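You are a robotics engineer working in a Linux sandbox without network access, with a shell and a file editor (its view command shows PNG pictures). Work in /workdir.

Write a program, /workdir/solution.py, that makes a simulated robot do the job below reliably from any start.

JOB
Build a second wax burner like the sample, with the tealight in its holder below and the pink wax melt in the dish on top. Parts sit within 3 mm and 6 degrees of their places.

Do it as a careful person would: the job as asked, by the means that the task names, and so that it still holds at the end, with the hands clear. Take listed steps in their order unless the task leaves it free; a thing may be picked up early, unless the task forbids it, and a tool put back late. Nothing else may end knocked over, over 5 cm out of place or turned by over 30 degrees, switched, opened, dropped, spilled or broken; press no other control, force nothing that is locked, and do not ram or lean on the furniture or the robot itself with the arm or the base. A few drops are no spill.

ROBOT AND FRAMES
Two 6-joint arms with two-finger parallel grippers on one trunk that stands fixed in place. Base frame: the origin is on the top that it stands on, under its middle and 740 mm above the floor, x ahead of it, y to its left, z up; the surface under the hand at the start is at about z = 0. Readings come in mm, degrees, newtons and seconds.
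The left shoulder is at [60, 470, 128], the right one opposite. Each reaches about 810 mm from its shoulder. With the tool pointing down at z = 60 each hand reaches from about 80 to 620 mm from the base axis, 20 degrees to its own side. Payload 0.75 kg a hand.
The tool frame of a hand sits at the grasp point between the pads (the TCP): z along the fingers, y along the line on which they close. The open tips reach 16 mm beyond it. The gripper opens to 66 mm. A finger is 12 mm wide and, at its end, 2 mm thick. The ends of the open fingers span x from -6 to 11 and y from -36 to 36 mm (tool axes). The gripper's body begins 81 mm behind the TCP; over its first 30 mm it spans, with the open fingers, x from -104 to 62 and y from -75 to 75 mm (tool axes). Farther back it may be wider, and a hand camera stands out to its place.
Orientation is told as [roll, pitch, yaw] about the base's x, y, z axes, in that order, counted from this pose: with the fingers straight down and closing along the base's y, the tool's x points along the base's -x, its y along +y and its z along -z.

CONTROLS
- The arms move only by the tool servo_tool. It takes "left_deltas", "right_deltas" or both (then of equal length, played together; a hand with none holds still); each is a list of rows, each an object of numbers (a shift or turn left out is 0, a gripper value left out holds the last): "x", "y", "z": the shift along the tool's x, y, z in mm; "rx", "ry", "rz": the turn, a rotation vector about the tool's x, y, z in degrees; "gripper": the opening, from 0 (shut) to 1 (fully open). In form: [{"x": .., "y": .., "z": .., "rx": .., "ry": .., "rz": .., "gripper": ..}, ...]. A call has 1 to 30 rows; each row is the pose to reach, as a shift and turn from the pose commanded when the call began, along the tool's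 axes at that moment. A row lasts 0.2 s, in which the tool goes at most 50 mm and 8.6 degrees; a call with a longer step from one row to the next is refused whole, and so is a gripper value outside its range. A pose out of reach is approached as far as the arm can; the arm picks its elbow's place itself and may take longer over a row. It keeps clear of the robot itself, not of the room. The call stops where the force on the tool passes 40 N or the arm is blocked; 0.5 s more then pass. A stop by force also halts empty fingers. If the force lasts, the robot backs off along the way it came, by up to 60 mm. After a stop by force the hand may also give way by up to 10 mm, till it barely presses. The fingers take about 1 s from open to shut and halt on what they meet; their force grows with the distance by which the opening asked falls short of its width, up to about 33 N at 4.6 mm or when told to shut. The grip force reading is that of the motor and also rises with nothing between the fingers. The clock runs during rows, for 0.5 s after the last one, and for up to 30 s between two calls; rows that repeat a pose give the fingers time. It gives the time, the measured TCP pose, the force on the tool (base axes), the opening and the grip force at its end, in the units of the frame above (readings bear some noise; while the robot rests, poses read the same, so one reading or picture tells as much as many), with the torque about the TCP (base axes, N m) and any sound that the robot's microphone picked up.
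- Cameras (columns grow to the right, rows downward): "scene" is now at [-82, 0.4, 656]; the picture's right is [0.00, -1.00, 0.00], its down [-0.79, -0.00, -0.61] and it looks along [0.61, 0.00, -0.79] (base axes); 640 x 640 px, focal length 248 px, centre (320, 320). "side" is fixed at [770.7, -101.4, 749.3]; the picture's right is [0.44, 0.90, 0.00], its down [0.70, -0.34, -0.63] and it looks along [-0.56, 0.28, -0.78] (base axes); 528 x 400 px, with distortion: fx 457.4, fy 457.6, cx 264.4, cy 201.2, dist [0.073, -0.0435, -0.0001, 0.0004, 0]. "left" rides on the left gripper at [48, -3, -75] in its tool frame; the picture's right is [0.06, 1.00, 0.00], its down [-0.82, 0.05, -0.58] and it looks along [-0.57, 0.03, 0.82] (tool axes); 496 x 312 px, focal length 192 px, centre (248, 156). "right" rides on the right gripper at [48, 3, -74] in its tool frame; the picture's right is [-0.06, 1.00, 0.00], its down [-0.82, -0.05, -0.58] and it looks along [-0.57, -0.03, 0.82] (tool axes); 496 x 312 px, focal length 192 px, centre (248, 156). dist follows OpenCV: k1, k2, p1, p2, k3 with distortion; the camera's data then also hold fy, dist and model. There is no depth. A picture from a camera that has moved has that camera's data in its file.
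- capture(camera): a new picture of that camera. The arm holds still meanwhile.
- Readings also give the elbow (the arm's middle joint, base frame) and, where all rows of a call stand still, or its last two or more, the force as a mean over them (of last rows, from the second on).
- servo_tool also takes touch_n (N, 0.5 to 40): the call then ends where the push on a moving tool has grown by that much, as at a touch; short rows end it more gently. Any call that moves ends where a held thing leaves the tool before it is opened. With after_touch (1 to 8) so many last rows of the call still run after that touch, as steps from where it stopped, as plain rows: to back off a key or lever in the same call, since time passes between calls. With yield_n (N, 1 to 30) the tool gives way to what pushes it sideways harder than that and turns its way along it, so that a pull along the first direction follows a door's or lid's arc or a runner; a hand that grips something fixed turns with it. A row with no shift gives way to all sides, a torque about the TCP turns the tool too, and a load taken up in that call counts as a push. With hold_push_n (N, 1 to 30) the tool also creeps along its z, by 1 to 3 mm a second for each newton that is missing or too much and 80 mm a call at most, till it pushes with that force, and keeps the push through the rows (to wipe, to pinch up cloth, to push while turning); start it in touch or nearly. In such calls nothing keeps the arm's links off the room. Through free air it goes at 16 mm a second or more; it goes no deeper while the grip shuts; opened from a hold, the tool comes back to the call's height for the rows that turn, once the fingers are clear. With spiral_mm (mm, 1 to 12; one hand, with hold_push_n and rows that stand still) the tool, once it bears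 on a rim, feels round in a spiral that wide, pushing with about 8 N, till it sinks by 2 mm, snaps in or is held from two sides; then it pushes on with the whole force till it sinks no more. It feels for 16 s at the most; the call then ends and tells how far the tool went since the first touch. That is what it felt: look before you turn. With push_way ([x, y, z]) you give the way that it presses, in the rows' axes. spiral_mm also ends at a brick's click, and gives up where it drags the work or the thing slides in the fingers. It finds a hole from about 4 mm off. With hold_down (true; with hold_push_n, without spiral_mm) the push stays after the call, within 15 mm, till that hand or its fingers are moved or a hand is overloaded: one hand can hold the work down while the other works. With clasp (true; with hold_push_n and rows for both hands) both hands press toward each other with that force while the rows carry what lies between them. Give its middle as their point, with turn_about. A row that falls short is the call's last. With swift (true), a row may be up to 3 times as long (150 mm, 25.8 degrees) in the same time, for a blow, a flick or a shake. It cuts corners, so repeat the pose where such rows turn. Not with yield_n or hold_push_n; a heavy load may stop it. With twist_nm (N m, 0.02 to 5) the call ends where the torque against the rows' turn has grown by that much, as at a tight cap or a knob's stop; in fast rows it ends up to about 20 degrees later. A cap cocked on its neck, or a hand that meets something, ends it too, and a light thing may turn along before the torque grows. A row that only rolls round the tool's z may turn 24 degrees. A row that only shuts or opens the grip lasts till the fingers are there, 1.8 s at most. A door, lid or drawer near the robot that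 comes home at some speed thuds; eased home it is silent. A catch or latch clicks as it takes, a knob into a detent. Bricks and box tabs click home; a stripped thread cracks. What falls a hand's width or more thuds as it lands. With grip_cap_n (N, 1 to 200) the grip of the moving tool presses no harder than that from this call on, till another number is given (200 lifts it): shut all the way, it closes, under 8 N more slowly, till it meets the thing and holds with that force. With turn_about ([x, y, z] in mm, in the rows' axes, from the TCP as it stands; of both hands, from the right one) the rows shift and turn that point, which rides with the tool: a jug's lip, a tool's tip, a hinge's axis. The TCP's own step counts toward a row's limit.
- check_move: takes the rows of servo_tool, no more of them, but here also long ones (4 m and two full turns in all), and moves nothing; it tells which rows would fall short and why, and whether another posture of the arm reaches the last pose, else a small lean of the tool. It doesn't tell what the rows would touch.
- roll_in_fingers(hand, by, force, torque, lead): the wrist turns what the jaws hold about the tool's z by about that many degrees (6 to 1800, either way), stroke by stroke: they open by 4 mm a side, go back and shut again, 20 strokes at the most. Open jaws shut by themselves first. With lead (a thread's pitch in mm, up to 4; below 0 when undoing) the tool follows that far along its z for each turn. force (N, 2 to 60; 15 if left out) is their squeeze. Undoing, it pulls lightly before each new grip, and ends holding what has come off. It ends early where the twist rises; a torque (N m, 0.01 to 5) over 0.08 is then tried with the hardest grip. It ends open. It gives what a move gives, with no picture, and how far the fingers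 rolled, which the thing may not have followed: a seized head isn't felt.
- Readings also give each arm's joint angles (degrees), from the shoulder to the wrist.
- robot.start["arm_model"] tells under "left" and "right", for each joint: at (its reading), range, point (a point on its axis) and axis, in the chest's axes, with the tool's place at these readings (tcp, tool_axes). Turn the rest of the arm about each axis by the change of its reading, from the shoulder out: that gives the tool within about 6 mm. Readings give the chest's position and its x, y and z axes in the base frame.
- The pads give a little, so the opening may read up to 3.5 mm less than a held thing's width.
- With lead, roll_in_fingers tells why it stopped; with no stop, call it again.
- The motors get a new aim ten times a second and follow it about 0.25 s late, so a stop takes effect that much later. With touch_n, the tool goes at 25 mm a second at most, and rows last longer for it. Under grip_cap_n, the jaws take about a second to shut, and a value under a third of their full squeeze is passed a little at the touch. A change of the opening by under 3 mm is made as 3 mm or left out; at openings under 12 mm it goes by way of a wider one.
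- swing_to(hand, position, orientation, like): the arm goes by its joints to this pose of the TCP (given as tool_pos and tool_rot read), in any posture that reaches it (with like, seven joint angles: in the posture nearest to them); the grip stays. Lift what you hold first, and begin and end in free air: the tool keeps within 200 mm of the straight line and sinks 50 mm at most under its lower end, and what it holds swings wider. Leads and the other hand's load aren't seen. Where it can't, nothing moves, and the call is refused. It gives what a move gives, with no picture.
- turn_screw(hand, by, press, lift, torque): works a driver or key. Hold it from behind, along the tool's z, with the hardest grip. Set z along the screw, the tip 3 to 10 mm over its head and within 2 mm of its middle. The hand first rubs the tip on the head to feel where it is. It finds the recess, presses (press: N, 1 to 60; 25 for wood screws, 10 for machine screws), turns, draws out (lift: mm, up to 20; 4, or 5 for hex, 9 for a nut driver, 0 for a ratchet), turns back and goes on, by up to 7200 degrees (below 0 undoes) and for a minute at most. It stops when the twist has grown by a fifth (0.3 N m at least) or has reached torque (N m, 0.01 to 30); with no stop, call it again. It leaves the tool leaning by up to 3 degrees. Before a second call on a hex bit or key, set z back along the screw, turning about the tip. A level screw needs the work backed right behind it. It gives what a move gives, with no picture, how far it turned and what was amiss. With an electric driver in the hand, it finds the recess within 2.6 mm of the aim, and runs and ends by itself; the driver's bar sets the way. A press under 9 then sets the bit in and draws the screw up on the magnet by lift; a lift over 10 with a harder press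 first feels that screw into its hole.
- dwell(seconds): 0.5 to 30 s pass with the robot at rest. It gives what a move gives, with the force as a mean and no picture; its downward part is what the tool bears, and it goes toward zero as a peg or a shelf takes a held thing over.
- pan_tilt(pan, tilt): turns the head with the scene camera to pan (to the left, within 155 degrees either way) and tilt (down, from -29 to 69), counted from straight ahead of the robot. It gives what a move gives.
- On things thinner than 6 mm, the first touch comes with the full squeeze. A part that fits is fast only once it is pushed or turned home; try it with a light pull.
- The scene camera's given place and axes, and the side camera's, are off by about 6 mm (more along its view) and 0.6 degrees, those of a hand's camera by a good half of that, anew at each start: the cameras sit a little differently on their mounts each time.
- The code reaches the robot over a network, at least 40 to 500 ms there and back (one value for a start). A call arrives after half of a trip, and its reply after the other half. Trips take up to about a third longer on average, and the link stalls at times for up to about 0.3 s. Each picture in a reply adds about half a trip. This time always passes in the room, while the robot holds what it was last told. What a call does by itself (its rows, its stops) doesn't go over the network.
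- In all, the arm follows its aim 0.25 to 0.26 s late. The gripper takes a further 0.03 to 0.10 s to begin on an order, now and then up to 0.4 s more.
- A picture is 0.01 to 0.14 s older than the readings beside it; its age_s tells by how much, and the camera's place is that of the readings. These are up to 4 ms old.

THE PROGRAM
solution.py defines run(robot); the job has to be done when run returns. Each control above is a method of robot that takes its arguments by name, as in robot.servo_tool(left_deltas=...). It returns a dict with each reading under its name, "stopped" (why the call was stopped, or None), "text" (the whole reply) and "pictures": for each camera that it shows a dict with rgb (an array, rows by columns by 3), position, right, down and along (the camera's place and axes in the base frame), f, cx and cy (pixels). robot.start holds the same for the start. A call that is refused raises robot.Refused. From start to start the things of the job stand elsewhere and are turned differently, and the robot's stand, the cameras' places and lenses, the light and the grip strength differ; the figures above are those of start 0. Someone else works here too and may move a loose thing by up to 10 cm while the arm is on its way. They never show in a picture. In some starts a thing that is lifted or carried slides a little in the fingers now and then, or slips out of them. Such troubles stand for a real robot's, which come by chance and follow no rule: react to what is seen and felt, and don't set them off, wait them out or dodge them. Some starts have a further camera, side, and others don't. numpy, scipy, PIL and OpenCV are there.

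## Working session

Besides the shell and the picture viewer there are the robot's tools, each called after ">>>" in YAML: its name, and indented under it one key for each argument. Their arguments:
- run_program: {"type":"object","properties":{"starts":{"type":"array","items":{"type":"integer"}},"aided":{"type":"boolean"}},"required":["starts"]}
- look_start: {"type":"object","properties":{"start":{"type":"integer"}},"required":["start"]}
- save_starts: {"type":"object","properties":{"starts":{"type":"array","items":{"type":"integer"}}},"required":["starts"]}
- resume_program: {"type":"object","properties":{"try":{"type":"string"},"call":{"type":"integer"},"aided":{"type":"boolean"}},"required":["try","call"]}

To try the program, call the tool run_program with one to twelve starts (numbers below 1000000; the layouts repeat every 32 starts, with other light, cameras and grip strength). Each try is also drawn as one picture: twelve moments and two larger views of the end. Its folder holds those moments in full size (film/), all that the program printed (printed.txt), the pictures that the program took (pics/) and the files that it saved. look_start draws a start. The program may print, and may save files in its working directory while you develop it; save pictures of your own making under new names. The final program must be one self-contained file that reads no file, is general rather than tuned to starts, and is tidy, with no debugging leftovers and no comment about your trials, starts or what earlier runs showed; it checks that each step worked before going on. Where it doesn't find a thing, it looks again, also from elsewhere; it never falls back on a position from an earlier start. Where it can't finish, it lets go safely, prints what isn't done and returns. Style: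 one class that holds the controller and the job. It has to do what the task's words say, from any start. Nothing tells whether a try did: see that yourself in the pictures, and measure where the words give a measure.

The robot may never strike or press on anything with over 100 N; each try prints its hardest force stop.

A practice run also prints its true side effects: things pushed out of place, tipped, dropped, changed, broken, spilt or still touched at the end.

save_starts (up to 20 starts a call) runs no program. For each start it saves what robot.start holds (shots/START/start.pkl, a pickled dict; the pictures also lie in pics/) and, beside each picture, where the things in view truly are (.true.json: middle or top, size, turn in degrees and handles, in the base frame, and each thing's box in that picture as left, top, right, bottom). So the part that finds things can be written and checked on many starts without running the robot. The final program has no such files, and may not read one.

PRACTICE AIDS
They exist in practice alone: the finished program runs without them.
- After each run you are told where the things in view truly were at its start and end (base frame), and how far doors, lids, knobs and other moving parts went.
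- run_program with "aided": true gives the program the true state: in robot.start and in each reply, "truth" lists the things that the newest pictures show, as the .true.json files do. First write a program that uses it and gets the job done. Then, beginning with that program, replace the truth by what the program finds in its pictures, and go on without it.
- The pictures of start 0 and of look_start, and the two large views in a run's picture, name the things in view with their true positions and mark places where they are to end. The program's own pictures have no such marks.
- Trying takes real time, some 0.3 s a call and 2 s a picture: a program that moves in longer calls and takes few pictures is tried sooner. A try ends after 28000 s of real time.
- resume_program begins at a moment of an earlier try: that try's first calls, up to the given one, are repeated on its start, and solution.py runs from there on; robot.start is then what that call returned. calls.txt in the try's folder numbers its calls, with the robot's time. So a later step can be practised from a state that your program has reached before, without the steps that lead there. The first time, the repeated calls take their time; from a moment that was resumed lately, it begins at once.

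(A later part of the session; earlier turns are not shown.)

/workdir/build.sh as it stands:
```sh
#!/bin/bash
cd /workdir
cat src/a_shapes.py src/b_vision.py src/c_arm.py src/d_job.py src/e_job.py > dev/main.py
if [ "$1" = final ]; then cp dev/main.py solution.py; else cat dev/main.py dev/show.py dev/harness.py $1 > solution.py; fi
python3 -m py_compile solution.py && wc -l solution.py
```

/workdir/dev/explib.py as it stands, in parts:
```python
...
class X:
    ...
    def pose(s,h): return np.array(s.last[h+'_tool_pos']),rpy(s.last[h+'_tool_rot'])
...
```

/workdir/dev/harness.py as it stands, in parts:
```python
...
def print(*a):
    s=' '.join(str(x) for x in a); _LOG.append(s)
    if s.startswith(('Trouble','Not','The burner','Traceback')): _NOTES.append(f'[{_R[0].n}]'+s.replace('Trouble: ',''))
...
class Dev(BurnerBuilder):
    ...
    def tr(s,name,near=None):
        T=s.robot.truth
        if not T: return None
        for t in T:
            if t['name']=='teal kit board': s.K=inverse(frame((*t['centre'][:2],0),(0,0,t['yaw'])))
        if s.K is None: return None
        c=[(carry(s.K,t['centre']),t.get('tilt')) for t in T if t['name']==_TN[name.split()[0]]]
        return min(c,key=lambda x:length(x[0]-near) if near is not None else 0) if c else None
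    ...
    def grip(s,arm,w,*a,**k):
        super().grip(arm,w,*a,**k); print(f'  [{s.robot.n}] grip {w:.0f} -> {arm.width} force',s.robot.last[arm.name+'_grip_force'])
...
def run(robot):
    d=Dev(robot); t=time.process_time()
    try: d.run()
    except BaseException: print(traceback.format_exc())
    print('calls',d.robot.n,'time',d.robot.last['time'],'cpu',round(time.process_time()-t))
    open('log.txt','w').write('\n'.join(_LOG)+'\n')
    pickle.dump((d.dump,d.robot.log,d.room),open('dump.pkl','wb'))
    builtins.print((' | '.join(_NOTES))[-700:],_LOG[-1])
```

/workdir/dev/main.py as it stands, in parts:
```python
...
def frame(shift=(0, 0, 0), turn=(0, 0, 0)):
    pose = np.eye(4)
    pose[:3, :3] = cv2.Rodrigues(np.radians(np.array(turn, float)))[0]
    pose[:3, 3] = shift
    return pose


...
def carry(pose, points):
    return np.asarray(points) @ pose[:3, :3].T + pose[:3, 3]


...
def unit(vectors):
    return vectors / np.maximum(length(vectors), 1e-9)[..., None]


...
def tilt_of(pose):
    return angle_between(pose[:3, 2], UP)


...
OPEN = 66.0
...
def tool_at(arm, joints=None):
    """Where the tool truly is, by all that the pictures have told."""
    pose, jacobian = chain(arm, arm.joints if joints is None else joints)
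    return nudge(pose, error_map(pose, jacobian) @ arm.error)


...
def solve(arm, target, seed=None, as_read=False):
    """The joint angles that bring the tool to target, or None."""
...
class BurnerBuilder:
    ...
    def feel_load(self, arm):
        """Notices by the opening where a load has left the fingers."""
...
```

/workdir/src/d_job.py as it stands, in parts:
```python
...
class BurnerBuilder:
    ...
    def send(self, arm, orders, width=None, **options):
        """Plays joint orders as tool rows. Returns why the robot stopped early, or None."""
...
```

```bash
cd /workdir && rm -rf src_v8 && cp -r src src_v8 && cat > dev/x6.py <<'E'

_Dev=Dev
class Dev(_Dev):
    def __init__(s,robot):
        super().__init__(robot); s.rng=np.random.default_rng(); s.watch=None
        s.victims={k:1 for k in s.rng.choice(VICTIMS,NV,replace=False)}
    def travel(s,arm,target,*a,**k):
        p=arm.load
        if p is not None and s.victims.get(p.name) and p.goal is None:
            s.victims[p.name]=0; r=s.rng.uniform(5,35); t=(tool_at(arm)-target)[:3,3]*[1,1,0]; t=carry(frame(turn=(0,0,s.rng.normal(0,25))),unit(t))
            t2=frame(r*t)@target
            super().travel(arm,t2 if solve(arm,t2) is not None else target,*a,**k)
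            print(f'Trouble: INJECT {p.name} r={r:.0f}'); s.watch=p
            s.grip(arm,min(OPEN,p.span+7)); s.send(arm,[arm.order]*4); arm.width=0; s.feel_load(arm)
        super().travel(arm,target,*a,**k)
    def search(s,v,p,*a,**k):
        r=super().search(v,p,*a,**k); t=s.tr(p.name,p.pose[:3,3] if r else None)
        if p is s.watch and r and t is not None: _NOTES.append(f'{tilt_of(p.pose):.0f}/{t[1]}@{t[0][2]:.0f}'); s.watch=None
        return r
VICTIMS=['holder','tealight','dish','ring','melt']; NV=3
MAXCALLS=620
E
sed -i "s/(' | '.join(_NOTES))\[-700:\]/(' | '.join(_NOTES)).replace(' out of the fingers','').replace(' than was thought','').replace('the ','')[-520:]/" dev/harness.py; ./build.sh dev/x6.py
```

```text
1940 solution.py
```

```bash
cd /workdir && cat build.sh && cat dev/x6.py && wc -l src/*.py && ls
```

```text
#!/bin/bash
cd /workdir
cat src/a_shapes.py src/b_vision.py src/c_arm.py src/d_job.py src/e_job.py > dev/main.py
if [ "$1" = final ]; then cp dev/main.py solution.py; else cat dev/main.py dev/show.py dev/harness.py $1 > solution.py; fi
python3 -m py_compile solution.py && wc -l solution.py

_Dev=Dev
class Dev(_Dev):
    def __init__(s,robot):
        super().__init__(robot); s.rng=np.random.default_rng(); s.watch=None
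        s.victims={k:1 for k in s.rng.choice(VICTIMS,NV,replace=False)}
    def travel(s,arm,target,*a,**k):
        p=arm.load
        if p is not None and s.victims.get(p.name) and p.goal is None:
            s.victims[p.name]=0; r=s.rng.uniform(5,35); t=(tool_at(arm)-target)[:3,3]*[1,1,0]; t=carry(frame(turn=(0,0,s.rng.normal(0,25))),unit(t))
            t2=frame(r*t)@target
            super().travel(arm,t2 if solve(arm,t2) is not None else target,*a,**k)
            print(f'Trouble: INJECT {p.name} r={r:.0f}'); s.watch=p
            s.grip(arm,min(OPEN,p.span+7)); s.send(arm,[arm.order]*4); arm.width=0; s.feel_load(arm)
        super().travel(arm,target,*a,**k)
    def search(s,v,p,*a,**k):
        r=super().search(v,p,*a,**k); t=s.tr(p.name,p.pose[:3,3] if r else None)
        if p is s.watch and r and t is not None: _NOTES.append(f'{tilt_of(p.pose):.0f}/{t[1]}@{t[0][2]:.0f}'); s.watch=None
        return r
VICTIMS=['holder','tealight','dish','ring','melt']; NV=3
MAXCALLS=620
  322 src/a_shapes.py
  377 src/b_vision.py
  147 src/c_arm.py
  227 src/d_job.py
  750 src/e_job.py
 1823 total
__pycache__
build.sh
dev
mont.py
pics
runs
shots
solution.py
src
src_v1
src_v2
src_v3
src_v4
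src_v5
src_v6
src_v7
src_v8
start0
summ.py
```

>>> run_program:
  starts: [1,4,7,10,13,19,22,27]
  aided: true

```text
start 1: the program ran to its end; ended at 776 s after 428 calls; force stops 0; side effects: none; picture: runs/046_start1/film.png
truly, at the start (base frame, mm): burner base middle [365.0, 172.0, 18.0], turned 81.0 degrees; brass leg middle [455.0, 270.0, 65.0], turned 81.0 degrees; brass leg middle [406.0, 278.0, 65.0], turned 81.0 degrees; brass leg middle [356.0, 287.0, 65.0], turned 81.0 degrees; tealight holder middle [454.0, 98.0, 18.0], turned 81.0 degrees; white tealight middle [451.0, -109.0, 21.0], turned -117.0 degrees; burner ring middle [345.0, 31.0, 23.0], turned 81.0 degrees; melt dish middle [270.0, -105.0, 22.0], turned -86.0 degrees; pink wax melt middle [388.0, -103.0, 18.0], turned -123.0 degrees; sample burner middle [399.0, 397.0, 70.0], turned 81.0 degrees; teal kit board middle [402.0, 166.0, 15.0], turned 81.0 degrees
truly, at the end (base frame, mm): burner base middle [365.0, 171.0, 18.0], turned 81.0 degrees; brass leg middle [392.0, 204.0, 67.0], turned 95.0 degrees; brass leg middle [380.0, 132.0, 67.0], turned 66.0 degrees; brass leg middle [324.0, 178.0, 67.0], turned 66.0 degrees; tealight holder middle [365.0, 172.0, 31.0], turned 72.0 degrees; white tealight middle [365.0, 172.0, 38.0], turned -11.0 degrees; burner ring middle [366.0, 171.0, 112.0], turned 81.0 degrees; melt dish middle [366.0, 171.0, 118.0], turned -163.0 degrees; pink wax melt middle [366.0, 170.0, 118.0], turned -69.0 degrees; purple t-shirt middle [334.0, -502.0, 33.0], its own corners (two of the hem, then the upper outer ends) [[361.0, -458.0, 35.0], [370.0, -481.0, 1.0], [328.0, -542.0, 1.0], [310.0, -385.0, 11.0]], the middle of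 its top edge [272.0, -495.0, 2.0], 18% lying open; sample burner middle [400.0, 397.0, 70.0], turned 81.0 degrees; red tape gun middle [196.0, 729.0, 29.0], turned 100.0 degrees; teal kit board middle [402.0, 165.0, 15.0], turned 81.0 degrees
[23]INJECT holder r=11 | [27]holder slipped | 0/9@34 | [136]tealight does not go in | [281]INJECT ring r=8 | [285]ring slipped | 0/0@124 | [294]ring is not where it was | [342]INJECT dish r=10 | [346]dish slipped | 40/39@125 | [428]The burner is built. calls 428 time 776.1 cpu 104

start 4: the program ran to its end; ended at 652 s after 255 calls; force stops 0; side effects: none; picture: runs/046_start4/film.png
truly, at the start (base frame, mm): burner base middle [369.0, 185.0, 18.0], turned 87.0 degrees; brass leg middle [448.0, 293.0, 65.0], turned 87.0 degrees; brass leg middle [398.0, 295.0, 65.0], turned 87.0 degrees; brass leg middle [348.0, 298.0, 65.0], turned 87.0 degrees; tealight holder middle [466.0, 122.0, 18.0], turned 87.0 degrees; white tealight middle [518.0, 27.0, 17.0], turned 77.0 degrees; burner ring middle [365.0, 43.0, 23.0], turned 87.0 degrees; melt dish middle [300.0, -134.0, 18.0], turned 76.0 degrees; pink wax melt middle [245.0, 23.0, 9.0], turned -97.0 degrees; sample burner middle [379.0, 412.0, 70.0], turned 87.0 degrees; teal kit board middle [407.0, 183.0, 15.0], turned 87.0 degrees
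truly, at the end (base frame, mm): burner base middle [369.0, 184.0, 18.0], turned 87.0 degrees; brass leg middle [392.0, 219.0, 67.0], turned 57.0 degrees; brass leg middle [388.0, 147.0, 67.0], turned 72.0 degrees; brass leg middle [328.0, 187.0, 67.0], turned 73.0 degrees; tealight holder middle [369.0, 185.0, 31.0], turned 86.0 degrees; white tealight middle [368.0, 185.0, 44.0], turned 129.0 degrees; burner ring middle [340.0, 144.0, 61.0], turned 118.0 degrees; melt dish middle [300.0, -134.0, 18.0], turned 76.0 degrees; pink wax melt middle [245.0, 23.0, 9.0], turned -97.0 degrees; sample burner middle [379.0, 412.0, 70.0], turned 87.0 degrees; purple t-shirt middle [335.0, -502.0, 33.0], its own corners (two of the hem, then the upper outer ends) [[361.0, -458.0, 35.0], [370.0, -481.0, 1.0], [328.0, -542.0, 1.0], [310.0, -385.0, 11.0]], the middle of its top edge [272.0, -495.0, 2.0], 18% lying open; teal kit board middle [407.0, 183.0, 15.0], turned 87.0 degrees
truly, parts that move: brown shipping carton left top flap turns from 90 (shut) to 0 (open) degrees: 0 at the start, 0 to 0 on the way, 0 at the end; brown shipping carton front top flap turns from 90 (shut) to 0 (open) degrees: 0 at the start, 0 to 0 on the way, 0 at the end; brown shipping carton left wall turns from 90 (shut) to 0 (open) degrees: 2 at the start, 2 to 2 on the way, 2 at the end
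[29]INJECT holder r=33 | [33]holder slipped | 0/0@36 | [67]INJECT tealight r=14 | [71]tealight slipped | 0/23@44 | [161]INJECT ring r=10 | [165]ring slipped | 0/64@61 | [172]ring is not where it was | [181]ring is not where it was | [190]ring is not where it was | [254]ring was not found | [255]Not done: ring, dish, melt calls 255 time 652.2 cpu 211

start 7: the program ran to its end; ended at 483 s after 283 calls; force stops 0; side effects: none; picture: runs/046_start7/film.png
truly, at the start (base frame, mm): burner base middle [206.0, 50.0, 18.0], turned -90.0 degrees; brass leg middle [133.0, -62.0, 65.0], turned -90.0 degrees; brass leg middle [183.0, -62.0, 65.0], turned -90.0 degrees; brass leg middle [233.0, -62.0, 65.0], turned -90.0 degrees; tealight holder middle [106.0, 108.0, 18.0], turned -90.0 degrees; white tealight middle [102.0, 190.0, 21.0], turned -90.0 degrees; burner ring middle [203.0, 192.0, 23.0], turned -90.0 degrees; melt dish middle [256.0, 347.0, 22.0], turned -16.0 degrees; pink wax melt middle [35.0, 204.0, 9.0], turned 159.0 degrees; red tape gun middle [354.0, -529.0, 29.0], turned -80.0 degrees; brown shipping carton left top flap middle [220.0, -660.0, 9.0], turned to 0.0 degrees (shut 90.0, open 0.0); brown shipping carton front top flap middle [224.0, -695.0, 2.0], turned to 0.0 degrees (shut 90.0, open 0.0); sample burner middle [208.0, -178.0, 70.0], turned -90.0 degrees; brown shipping carton left wall middle [130.0, -660.0, 9.0], turned to 2.0 degrees (shut 90.0, open 0.0); purple t-shirt middle [215.0, 702.0, 33.0], its own corners (two of the hem, then the upper outer ends) [[189.0, 658.0, 35.0], [180.0, 681.0, 1.0], [222.0, 742.0, 1.0], [240.0, 585.0, 11.0]], the middle of its top edge [278.0, 695.0, 2.0], 18% lying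 open; carton leaflet middle [619.0, -780.0, 133.0], turned -90.0 degrees
truly, at the end (base frame, mm): burner base middle [206.0, 50.0, 18.0], turned -90.0 degrees; brass leg middle [185.0, 14.0, 67.0], turned -109.0 degrees; brass leg middle [186.0, 87.0, 67.0], turned -70.0 degrees; brass leg middle [248.0, 50.0, 67.0], turned 73.0 degrees; tealight holder middle [206.0, 50.0, 31.0], turned -61.0 degrees; white tealight middle [207.0, 50.0, 38.0], turned -135.0 degrees; burner ring middle [207.0, 50.0, 112.0], turned -91.0 degrees; melt dish middle [207.0, 50.0, 118.0], turned -46.0 degrees; pink wax melt middle [206.0, 50.0, 118.0], turned -119.0 degrees; red tape gun middle [354.0, -529.0, 29.0], turned -80.0 degrees; brown shipping carton left top flap middle [220.0, -660.0, 9.0], turned to 0.0 degrees (shut 90.0, open 0.0); purple t-shirt middle [215.0, 702.0, 33.0], its own corners (two of the hem, then the upper outer ends) [[189.0, 658.0, 35.0], [180.0, 681.0, 1.0], [222.0, 742.0, 1.0], [240.0, 585.0, 11.0]], the middle of its top edge [278.0, 695.0, 2.0], 18% lying open; brown shipping carton front top flap middle [224.0, -695.0, 2.0], turned to 0.0 degrees (shut 90.0, open 0.0); sample burner middle [208.0, -178.0, 70.0], turned -90.0 degrees; brown shipping carton left wall middle [130.0, -660.0, 9.0], turned to 2.0 degrees (shut 90.0, open 0.0); brown shipping carton left bottom flap middle [40.0, -660.0, 9.0], turned to 0.0 degrees (shut 90.0, open 0.0)
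truly, parts that move: brown shipping carton left top flap turns from 90 (shut) to 0 (open) degrees: 0 at the start, 0 to 0 on the way, 0 at the end; brown shipping carton front top flap turns from 90 (shut) to 0 (open) degrees: 0 at the start, 0 to 0 on the way, 0 at the end; brown shipping carton left wall turns from 90 (shut) to 0 (open) degrees: 2 at the start, 2 to 2 on the way, 2 at the end; brown shipping carton left bottom flap turns from 90 (shut) to 0 (open) degrees: 0 at the start, 0 to 0 on the way, 0 at the end
[24]INJECT holder r=9 | [28]holder slipped | 0/7@34 | [155]leg 3 slipped | [217]INJECT dish r=25 | [221]dish slipped | 0/0@130 | [255]INJECT melt r=23 | [259]melt slipped | 0/0@140 | [283]The burner is built. calls 283 time 483.1 cpu 67

start 10: the program ran to its end; ended at 588 s after 289 calls; force stops 0; side effects: none; picture: runs/046_start10/film.png
truly, at the start (base frame, mm): burner base middle [395.0, 196.0, 18.0], turned 87.0 degrees; brass leg middle [473.0, 304.0, 65.0], turned 87.0 degrees; brass leg middle [423.0, 307.0, 65.0], turned 87.0 degrees; brass leg middle [373.0, 309.0, 65.0], turned 87.0 degrees; tealight holder middle [492.0, 133.0, 18.0], turned 87.0 degrees; white tealight middle [519.0, -10.0, 21.0], turned -162.0 degrees; burner ring middle [391.0, 54.0, 23.0], turned 87.0 degrees; melt dish middle [430.0, -82.0, 22.0], turned -71.0 degrees; pink wax melt middle [520.0, -80.0, 18.0], turned 18.0 degrees; sample burner middle [404.0, 424.0, 70.0], turned 87.0 degrees; teal kit board middle [433.0, 194.0, 15.0], turned 87.0 degrees
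truly, at the end (base frame, mm): burner base middle [395.0, 196.0, 18.0], turned 87.0 degrees; brass leg middle [418.0, 231.0, 67.0], turned 101.0 degrees; brass leg middle [414.0, 158.0, 67.0], turned 72.0 degrees; brass leg middle [353.0, 198.0, 67.0], turned 73.0 degrees; tealight holder middle [395.0, 196.0, 31.0], turned 87.0 degrees; white tealight middle [395.0, 196.0, 38.0], turned -135.0 degrees; burner ring middle [395.0, 196.0, 112.0], turned 87.0 degrees; melt dish middle [395.0, 195.0, 118.0], turned -2.0 degrees; pink wax melt middle [394.0, 196.0, 118.0], turned 87.0 degrees; purple t-shirt middle [334.0, -502.0, 33.0], its own corners (two of the hem, then the upper outer ends) [[361.0, -458.0, 35.0], [370.0, -481.0, 1.0], [328.0, -542.0, 1.0], [310.0, -385.0, 11.0]], the middle of its top edge [272.0, -495.0, 2.0], 18% lying open; sample burner middle [404.0, 424.0, 70.0], turned 87.0 degrees; red tape gun middle [196.0, 729.0, 29.0], turned 100.0 degrees; teal kit board middle [433.0, 194.0, 15.0], turned 87.0 degrees
[50]INJECT tealight r=16 | [54]tealight slipped | 0/0@51 | [185]INJECT dish r=31 | [189]dish slipped | 32/31@124 | [253]INJECT melt r=33 | [257]melt slipped | 0/0@9 | [289]The burner is built. calls 289 time 588.1 cpu 61

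start 13: the program ran to its end; ended at 534 s after 235 calls; force stops 0; side effects: none; picture: runs/046_start13/film.png
truly, at the start (base frame, mm): burner base middle [379.0, 155.0, 18.0], turned 91.0 degrees; brass leg middle [449.0, 268.0, 65.0], turned 91.0 degrees; brass leg middle [399.0, 267.0, 65.0], turned 91.0 degrees; brass leg middle [349.0, 266.0, 65.0], turned 91.0 degrees; tealight holder middle [254.0, 316.0, 9.0], turned -44.0 degrees; white tealight middle [489.0, 38.0, 21.0], turned -75.0 degrees; burner ring middle [385.0, 13.0, 23.0], turned 91.0 degrees; melt dish middle [490.0, -140.0, 22.0], turned -144.0 degrees; pink wax melt middle [525.0, -50.0, 18.0], turned 86.0 degrees; sample burner middle [372.0, 383.0, 70.0], turned 91.0 degrees; teal kit board middle [417.0, 156.0, 15.0], turned 91.0 degrees
truly, at the end (base frame, mm): burner base middle [379.0, 155.0, 18.0], turned 91.0 degrees; brass leg middle [399.0, 191.0, 67.0], turned 61.0 degrees; brass leg middle [401.0, 119.0, 67.0], turned 75.0 degrees; brass leg middle [338.0, 157.0, 67.0], turned 76.0 degrees; tealight holder middle [379.0, 155.0, 31.0], turned 31.0 degrees; white tealight middle [379.0, 155.0, 38.0], turned -91.0 degrees; burner ring middle [351.0, 117.0, 61.0], turned 91.0 degrees; melt dish middle [490.0, -140.0, 22.0], turned -144.0 degrees; pink wax melt middle [525.0, -50.0, 18.0], turned 86.0 degrees; sample burner middle [372.0, 383.0, 70.0], turned 91.0 degrees; purple t-shirt middle [334.0, -502.0, 33.0], its own corners (two of the hem, then the upper outer ends) [[361.0, -458.0, 35.0], [370.0, -481.0, 1.0], [328.0, -542.0, 1.0], [310.0, -385.0, 11.0]], the middle of its top edge [272.0, -495.0, 2.0], 18% lying open; teal kit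 board middle [417.0, 156.0, 15.0], turned 91.0 degrees
truly, parts that move: brown shipping carton left top flap turns from 90 (shut) to 0 (open) degrees: 0 at the start, 0 to 0 on the way, 0 at the end; brown shipping carton front top flap turns from 90 (shut) to 0 (open) degrees: 0 at the start, 0 to 0 on the way, 0 at the end; brown shipping carton left wall turns from 90 (shut) to 0 (open) degrees: 2 at the start, 2 to 2 on the way, 2 at the end
[24]INJECT holder r=34 | [28]holder slipped | 0/0@36 | [159]INJECT ring r=25 | [163]ring slipped | 0/65@61 | [170]ring is not where it was | [234]ring was not found | [235]Not done: ring, dish, melt calls 235 time 533.5 cpu 188

start 19: the program ran to its end; ended at 618 s after 284 calls; force stops 0; side effects: none; picture: runs/046_start19/film.png
truly, at the start (base frame, mm): burner base middle [214.0, 110.0, 18.0], turned -91.0 degrees; brass leg middle [140.0, -2.0, 65.0], turned -91.0 degrees; brass leg middle [190.0, -2.0, 65.0], turned -91.0 degrees; brass leg middle [240.0, -3.0, 65.0], turned -91.0 degrees; tealight holder middle [36.0, -95.0, 9.0], turned -112.0 degrees; white tealight middle [79.0, 284.0, 21.0], turned -119.0 degrees; burner ring middle [212.0, 252.0, 23.0], turned -91.0 degrees; melt dish middle [259.0, 378.0, 22.0], turned -109.0 degrees; pink wax melt middle [184.0, 379.0, 18.0], turned 56.0 degrees; red tape gun middle [354.0, -479.0, 29.0], turned -80.0 degrees; brown shipping carton left top flap middle [220.0, -610.0, 9.0], turned to 0.0 degrees (shut 90.0, open 0.0); brown shipping carton front top flap middle [224.0, -645.0, 2.0], turned to 0.0 degrees (shut 90.0, open 0.0); brown shipping carton left wall middle [130.0, -610.0, 9.0], turned to 2.0 degrees (shut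 90.0, open 0.0); carton leaflet middle [619.0, -730.0, 133.0], turned -90.0 degrees; tealight box middle [350.0, -820.0, 18.0], turned -87.0 degrees; sample burner middle [214.0, -118.0, 70.0], turned -91.0 degrees
truly, at the end (base frame, mm): burner base middle [215.0, 109.0, 18.0], turned -91.0 degrees; brass leg middle [193.0, 73.0, 67.0], turned -75.0 degrees; brass leg middle [194.0, 146.0, 67.0], turned -107.0 degrees; brass leg middle [257.0, 108.0, 67.0], turned 179.0 degrees; tealight holder middle [215.0, 109.0, 31.0], turned -79.0 degrees; white tealight middle [215.0, 108.0, 38.0], turned -108.0 degrees; burner ring middle [215.0, 109.0, 112.0], turned 29.0 degrees; melt dish middle [216.0, 109.0, 118.0], turned -153.0 degrees; pink wax melt middle [184.0, 181.0, 18.0], turned -14.0 degrees; red tape gun middle [354.0, -479.0, 29.0], turned -80.0 degrees; brown shipping carton left top flap middle [220.0, -610.0, 9.0], turned to 0.0 degrees (shut 90.0, open 0.0); brown shipping carton front top flap middle [224.0, -645.0, 2.0], turned to 0.0 degrees (shut 90.0, open 0.0); brown shipping carton left wall middle [130.0, -610.0, 9.0], turned to 2.0 degrees (shut 90.0, open 0.0); purple t-shirt middle [215.0, 752.0, 33.0], its own corners (two of the hem, then the upper outer ends) [[189.0, 708.0, 35.0], [180.0, 731.0, 1.0], [222.0, 792.0, 1.0], [240.0, 635.0, 11.0]], the middle of its top edge [278.0, 745.0, 2.0], 18% lying open; brown shipping carton left bottom flap middle [40.0, -610.0, 9.0], turned to 0.0 degrees (shut 90.0, open 0.0); carton leaflet middle [619.0, -730.0, 133.0], turned -90.0 degrees
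truly, parts that move: brown shipping carton left top flap turns from 90 (shut) to 0 (open) degrees: 0 at the start, 0 to 0 on the way, 0 at the end; brown shipping carton front top flap turns from 90 (shut) to 0 (open) degrees: 0 at the start, 0 to 0 on the way, 0 at the end; brown shipping carton left wall turns from 90 (shut) to 0 (open) degrees: 2 at the start, 2 to 2 on the way, 2 at the end; brown shipping carton left bottom flap turns from 90 (shut) to 0 (open) degrees: 0 at the start, 0 to 0 on the way, 0 at the end
[35]INJECT holder r=11 | [39]holder slipped | 0/0@36 | [177]INJECT ring r=23 | [181]ring slipped | 20/21@34 | [254]INJECT melt r=31 | [258]melt slipped | 0/180@18 | [266]melt lies otherwise | [271]melt is not where it was | [276]melt is not where it was | [281]melt is not where it was | [284]Not done: melt calls 284 time 618.1 cpu 182

start 22: the program ran to its end; ended at 579 s after 310 calls; force stops 0; side effects: none; picture: runs/046_start22/film.png
truly, at the start (base frame, mm): burner base middle [363.0, 155.0, 18.0], turned 88.0 degrees; brass leg middle [440.0, 265.0, 65.0], turned 88.0 degrees; brass leg middle [390.0, 266.0, 65.0], turned 88.0 degrees; brass leg middle [340.0, 268.0, 65.0], turned 88.0 degrees; tealight holder middle [510.0, -126.0, 14.0], turned -8.0 degrees; white tealight middle [467.0, 59.0, 21.0], turned 8.0 degrees; burner ring middle [361.0, 13.0, 23.0], turned 88.0 degrees; melt dish middle [245.0, -146.0, 13.0], turned -138.0 degrees; pink wax melt middle [372.0, -120.0, 18.0], turned -112.0 degrees; teal kit board middle [401.0, 154.0, 15.0], turned 88.0 degrees; sample burner middle [369.0, 383.0, 70.0], turned 88.0 degrees; purple t-shirt middle [334.0, -502.0, 33.0], its own corners (two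 of the hem, then the upper outer ends) [[361.0, -458.0, 35.0], [370.0, -481.0, 1.0], [328.0, -542.0, 1.0], [310.0, -385.0, 11.0]], the middle of its top edge [272.0, -495.0, 2.0], 18% lying open
truly, at the end (base frame, mm): burner base middle [363.0, 155.0, 18.0], turned 88.0 degrees; brass leg middle [385.0, 191.0, 67.0], turned 58.0 degrees; brass leg middle [383.0, 118.0, 67.0], turned 72.0 degrees; brass leg middle [322.0, 157.0, 67.0], turned 74.0 degrees; tealight holder middle [363.0, 155.0, 31.0], turned 62.0 degrees; white tealight middle [362.0, 156.0, 38.0], turned 3.0 degrees; burner ring middle [364.0, 155.0, 112.0], turned 88.0 degrees; melt dish middle [363.0, 155.0, 118.0], turned -108.0 degrees; pink wax melt middle [363.0, 155.0, 118.0], turned -32.0 degrees; purple t-shirt middle [334.0, -502.0, 33.0], its own corners (two of the hem, then the upper outer ends) [[361.0, -458.0, 35.0], [370.0, -481.0, 1.0], [328.0, -542.0, 1.0], [310.0, -385.0, 11.0]], the middle of its top edge [272.0, -495.0, 2.0], 18% lying open; sample burner middle [369.0, 383.0, 70.0], turned 88.0 degrees; red tape gun middle [196.0, 729.0, 29.0], turned 100.0 degrees; teal kit board middle [401.0, 154.0, 15.0], turned 88.0 degrees
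[28]INJECT holder r=34 | [32]holder slipped | 0/0@36 | [82]INJECT tealight r=28 | [86]tealight slipped | 29/27@45 | [282]INJECT melt r=17 | [286]melt slipped | 0/0@140 | [310]The burner is built. calls 310 time 579.0 cpu 67

start 27: the program ran to its end; ended at 565 s after 303 calls; force stops 0; side effects: none; picture: runs/046_start27/film.png
truly, at the start (base frame, mm): burner base middle [210.0, 9.0, 18.0], turned -92.0 degrees; brass leg middle [134.0, -101.0, 65.0], turned -92.0 degrees; brass leg middle [184.0, -103.0, 65.0], turned -92.0 degrees; brass leg middle [234.0, -104.0, 65.0], turned -92.0 degrees; tealight holder middle [112.0, 69.0, 18.0], turned -92.0 degrees; white tealight middle [92.0, -116.0, 21.0], turned 79.0 degrees; burner ring middle [211.0, 151.0, 23.0], turned -92.0 degrees; melt dish middle [227.0, 287.0, 22.0], turned 81.0 degrees; pink wax melt middle [91.0, 166.0, 18.0], turned 110.0 degrees; teal kit board middle [172.0, 10.0, 15.0], turned -92.0 degrees; sample burner middle [206.0, -219.0, 70.0], turned -92.0 degrees
truly, at the end (base frame, mm): burner base middle [211.0, 10.0, 18.0], turned -92.0 degrees; brass leg middle [360.0, -472.0, 9.0], turned 152.0 degrees; brass leg middle [191.0, 47.0, 67.0], turned -103.0 degrees; brass leg middle [253.0, 9.0, 67.0], turned -46.0 degrees; tealight holder middle [211.0, 11.0, 31.0], turned -69.0 degrees; white tealight middle [178.0, -13.0, 46.0], turned 156.0 degrees; burner ring middle [212.0, 151.0, 23.0], turned -92.0 degrees; melt dish middle [227.0, 288.0, 22.0], turned 81.0 degrees; pink wax melt middle [91.0, 166.0, 18.0], turned 110.0 degrees; sample burner middle [366.0, -341.0, 56.0], turned -108.0 degrees; purple t-shirt middle [215.0, 702.0, 33.0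], its own corners (two of the hem, then the upper outer ends) [[189.0, 658.0, 35.0], [180.0, 681.0, 1.0], [222.0, 742.0, 1.0], [240.0, 585.0, 11.0]], the middle of its top edge [278.0, 695.0, 2.0], 18% lying open; red tape gun middle [345.0, -535.0, 29.0], turned -69.0 degrees
truly, parts that move: brown shipping carton front bottom flap turns from 90 (shut) to 0 (open) degrees: 0 at the start, 0 to 0 on the way, 0 at the end; brown shipping carton left top flap turns from 90 (shut) to 0 (open) degrees: 0 at the start, 0 to 0 on the way, 0 at the end; brown shipping carton front top flap turns from 90 (shut) to 0 (open) degrees: 0 at the start, 0 to 0 on the way, 0 at the end; brown shipping carton left wall turns from 90 (shut) to 0 (open) degrees: 2 at the start, 2 to 2 on the way, 2 at the end
nothing moved | [296]row 6 steps farther than a row can; nothing moved | [297]row 6 steps farther than a row can; nothing moved | [298]row 6 steps farther than a row can; nothing moved | [299]row 6 steps farther than a row can; nothing moved | [300]row 6 steps farther than a row can; nothing moved | [301]row 6 steps farther than a row can; nothing moved | [302]row 6 steps farther than a row can; nothing moved | [303]row 6 steps farther than a row can; nothing moved | [303]Not done: tealight, leg 3, ring, dish, melt calls 303 time 477.8 cpu 159
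```

```bash
cd /workdir && cat dev/l.sh; ls runs/046_start27 | head -20; grep -n -E "Trouble|INJECT|refus|farther" runs/046_start27/printed.txt | head -40
```

```text
#!/bin/bash
# l.sh run from to [pattern to drop]
d=$(ls -d /workdir/runs/$1 2>/dev/null || ls -d /workdir/runs/$1*|head -1)
awk -v a=$2 -v b=$3 '{ if (match($0,/^ +\[[0-9]+\]/)) {s=substr($0,RSTART,RLENGTH); gsub(/[^0-9]/,"",s); n=s+0} if(n>=a&&n<=b) print }' $d/log.txt | grep -vE "${4:-^zzz}" | sed -E 's/ err \[[^]]*\]//; s/ seat miss \[[^]]*\]//; s/ yaw [-0-9.]+//g; s/ +/ /g; s/\[ /[/g; s/ \]/]/g; s/-0\. /0 /g; s/ 0\. / 0 /g; s/line<//; s/pass_over<//' | cut -c1-${W:-200}
L011.jpg
L013.jpg
L015.jpg
L018.jpg
L021.jpg
L024.jpg
L026.jpg
L029.jpg
L033.jpg
L035.jpg
L037.jpg
L042.jpg
L050.jpg
L052.jpg
L054.jpg
L056.jpg
L060.jpg
L063.jpg
L070.jpg
L072.jpg
1:nothing moved | [296]row 6 steps farther than a row can; nothing moved | [297]row 6 steps farther than a row can; nothing moved | [298]row 6 steps farther than a row can; nothing moved | [299]row 6 steps farther than a row can; nothing moved | [300]row 6 steps farther than a row can; nothing moved | [301]row 6 steps farther than a row can; nothing moved | [302]row 6 steps farther than a row can; nothing moved | [303]row 6 steps farther than a row can; nothing moved | [303]Not done: tealight, leg 3, ring, dish, melt calls 303 time 477.8 cpu 159
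```

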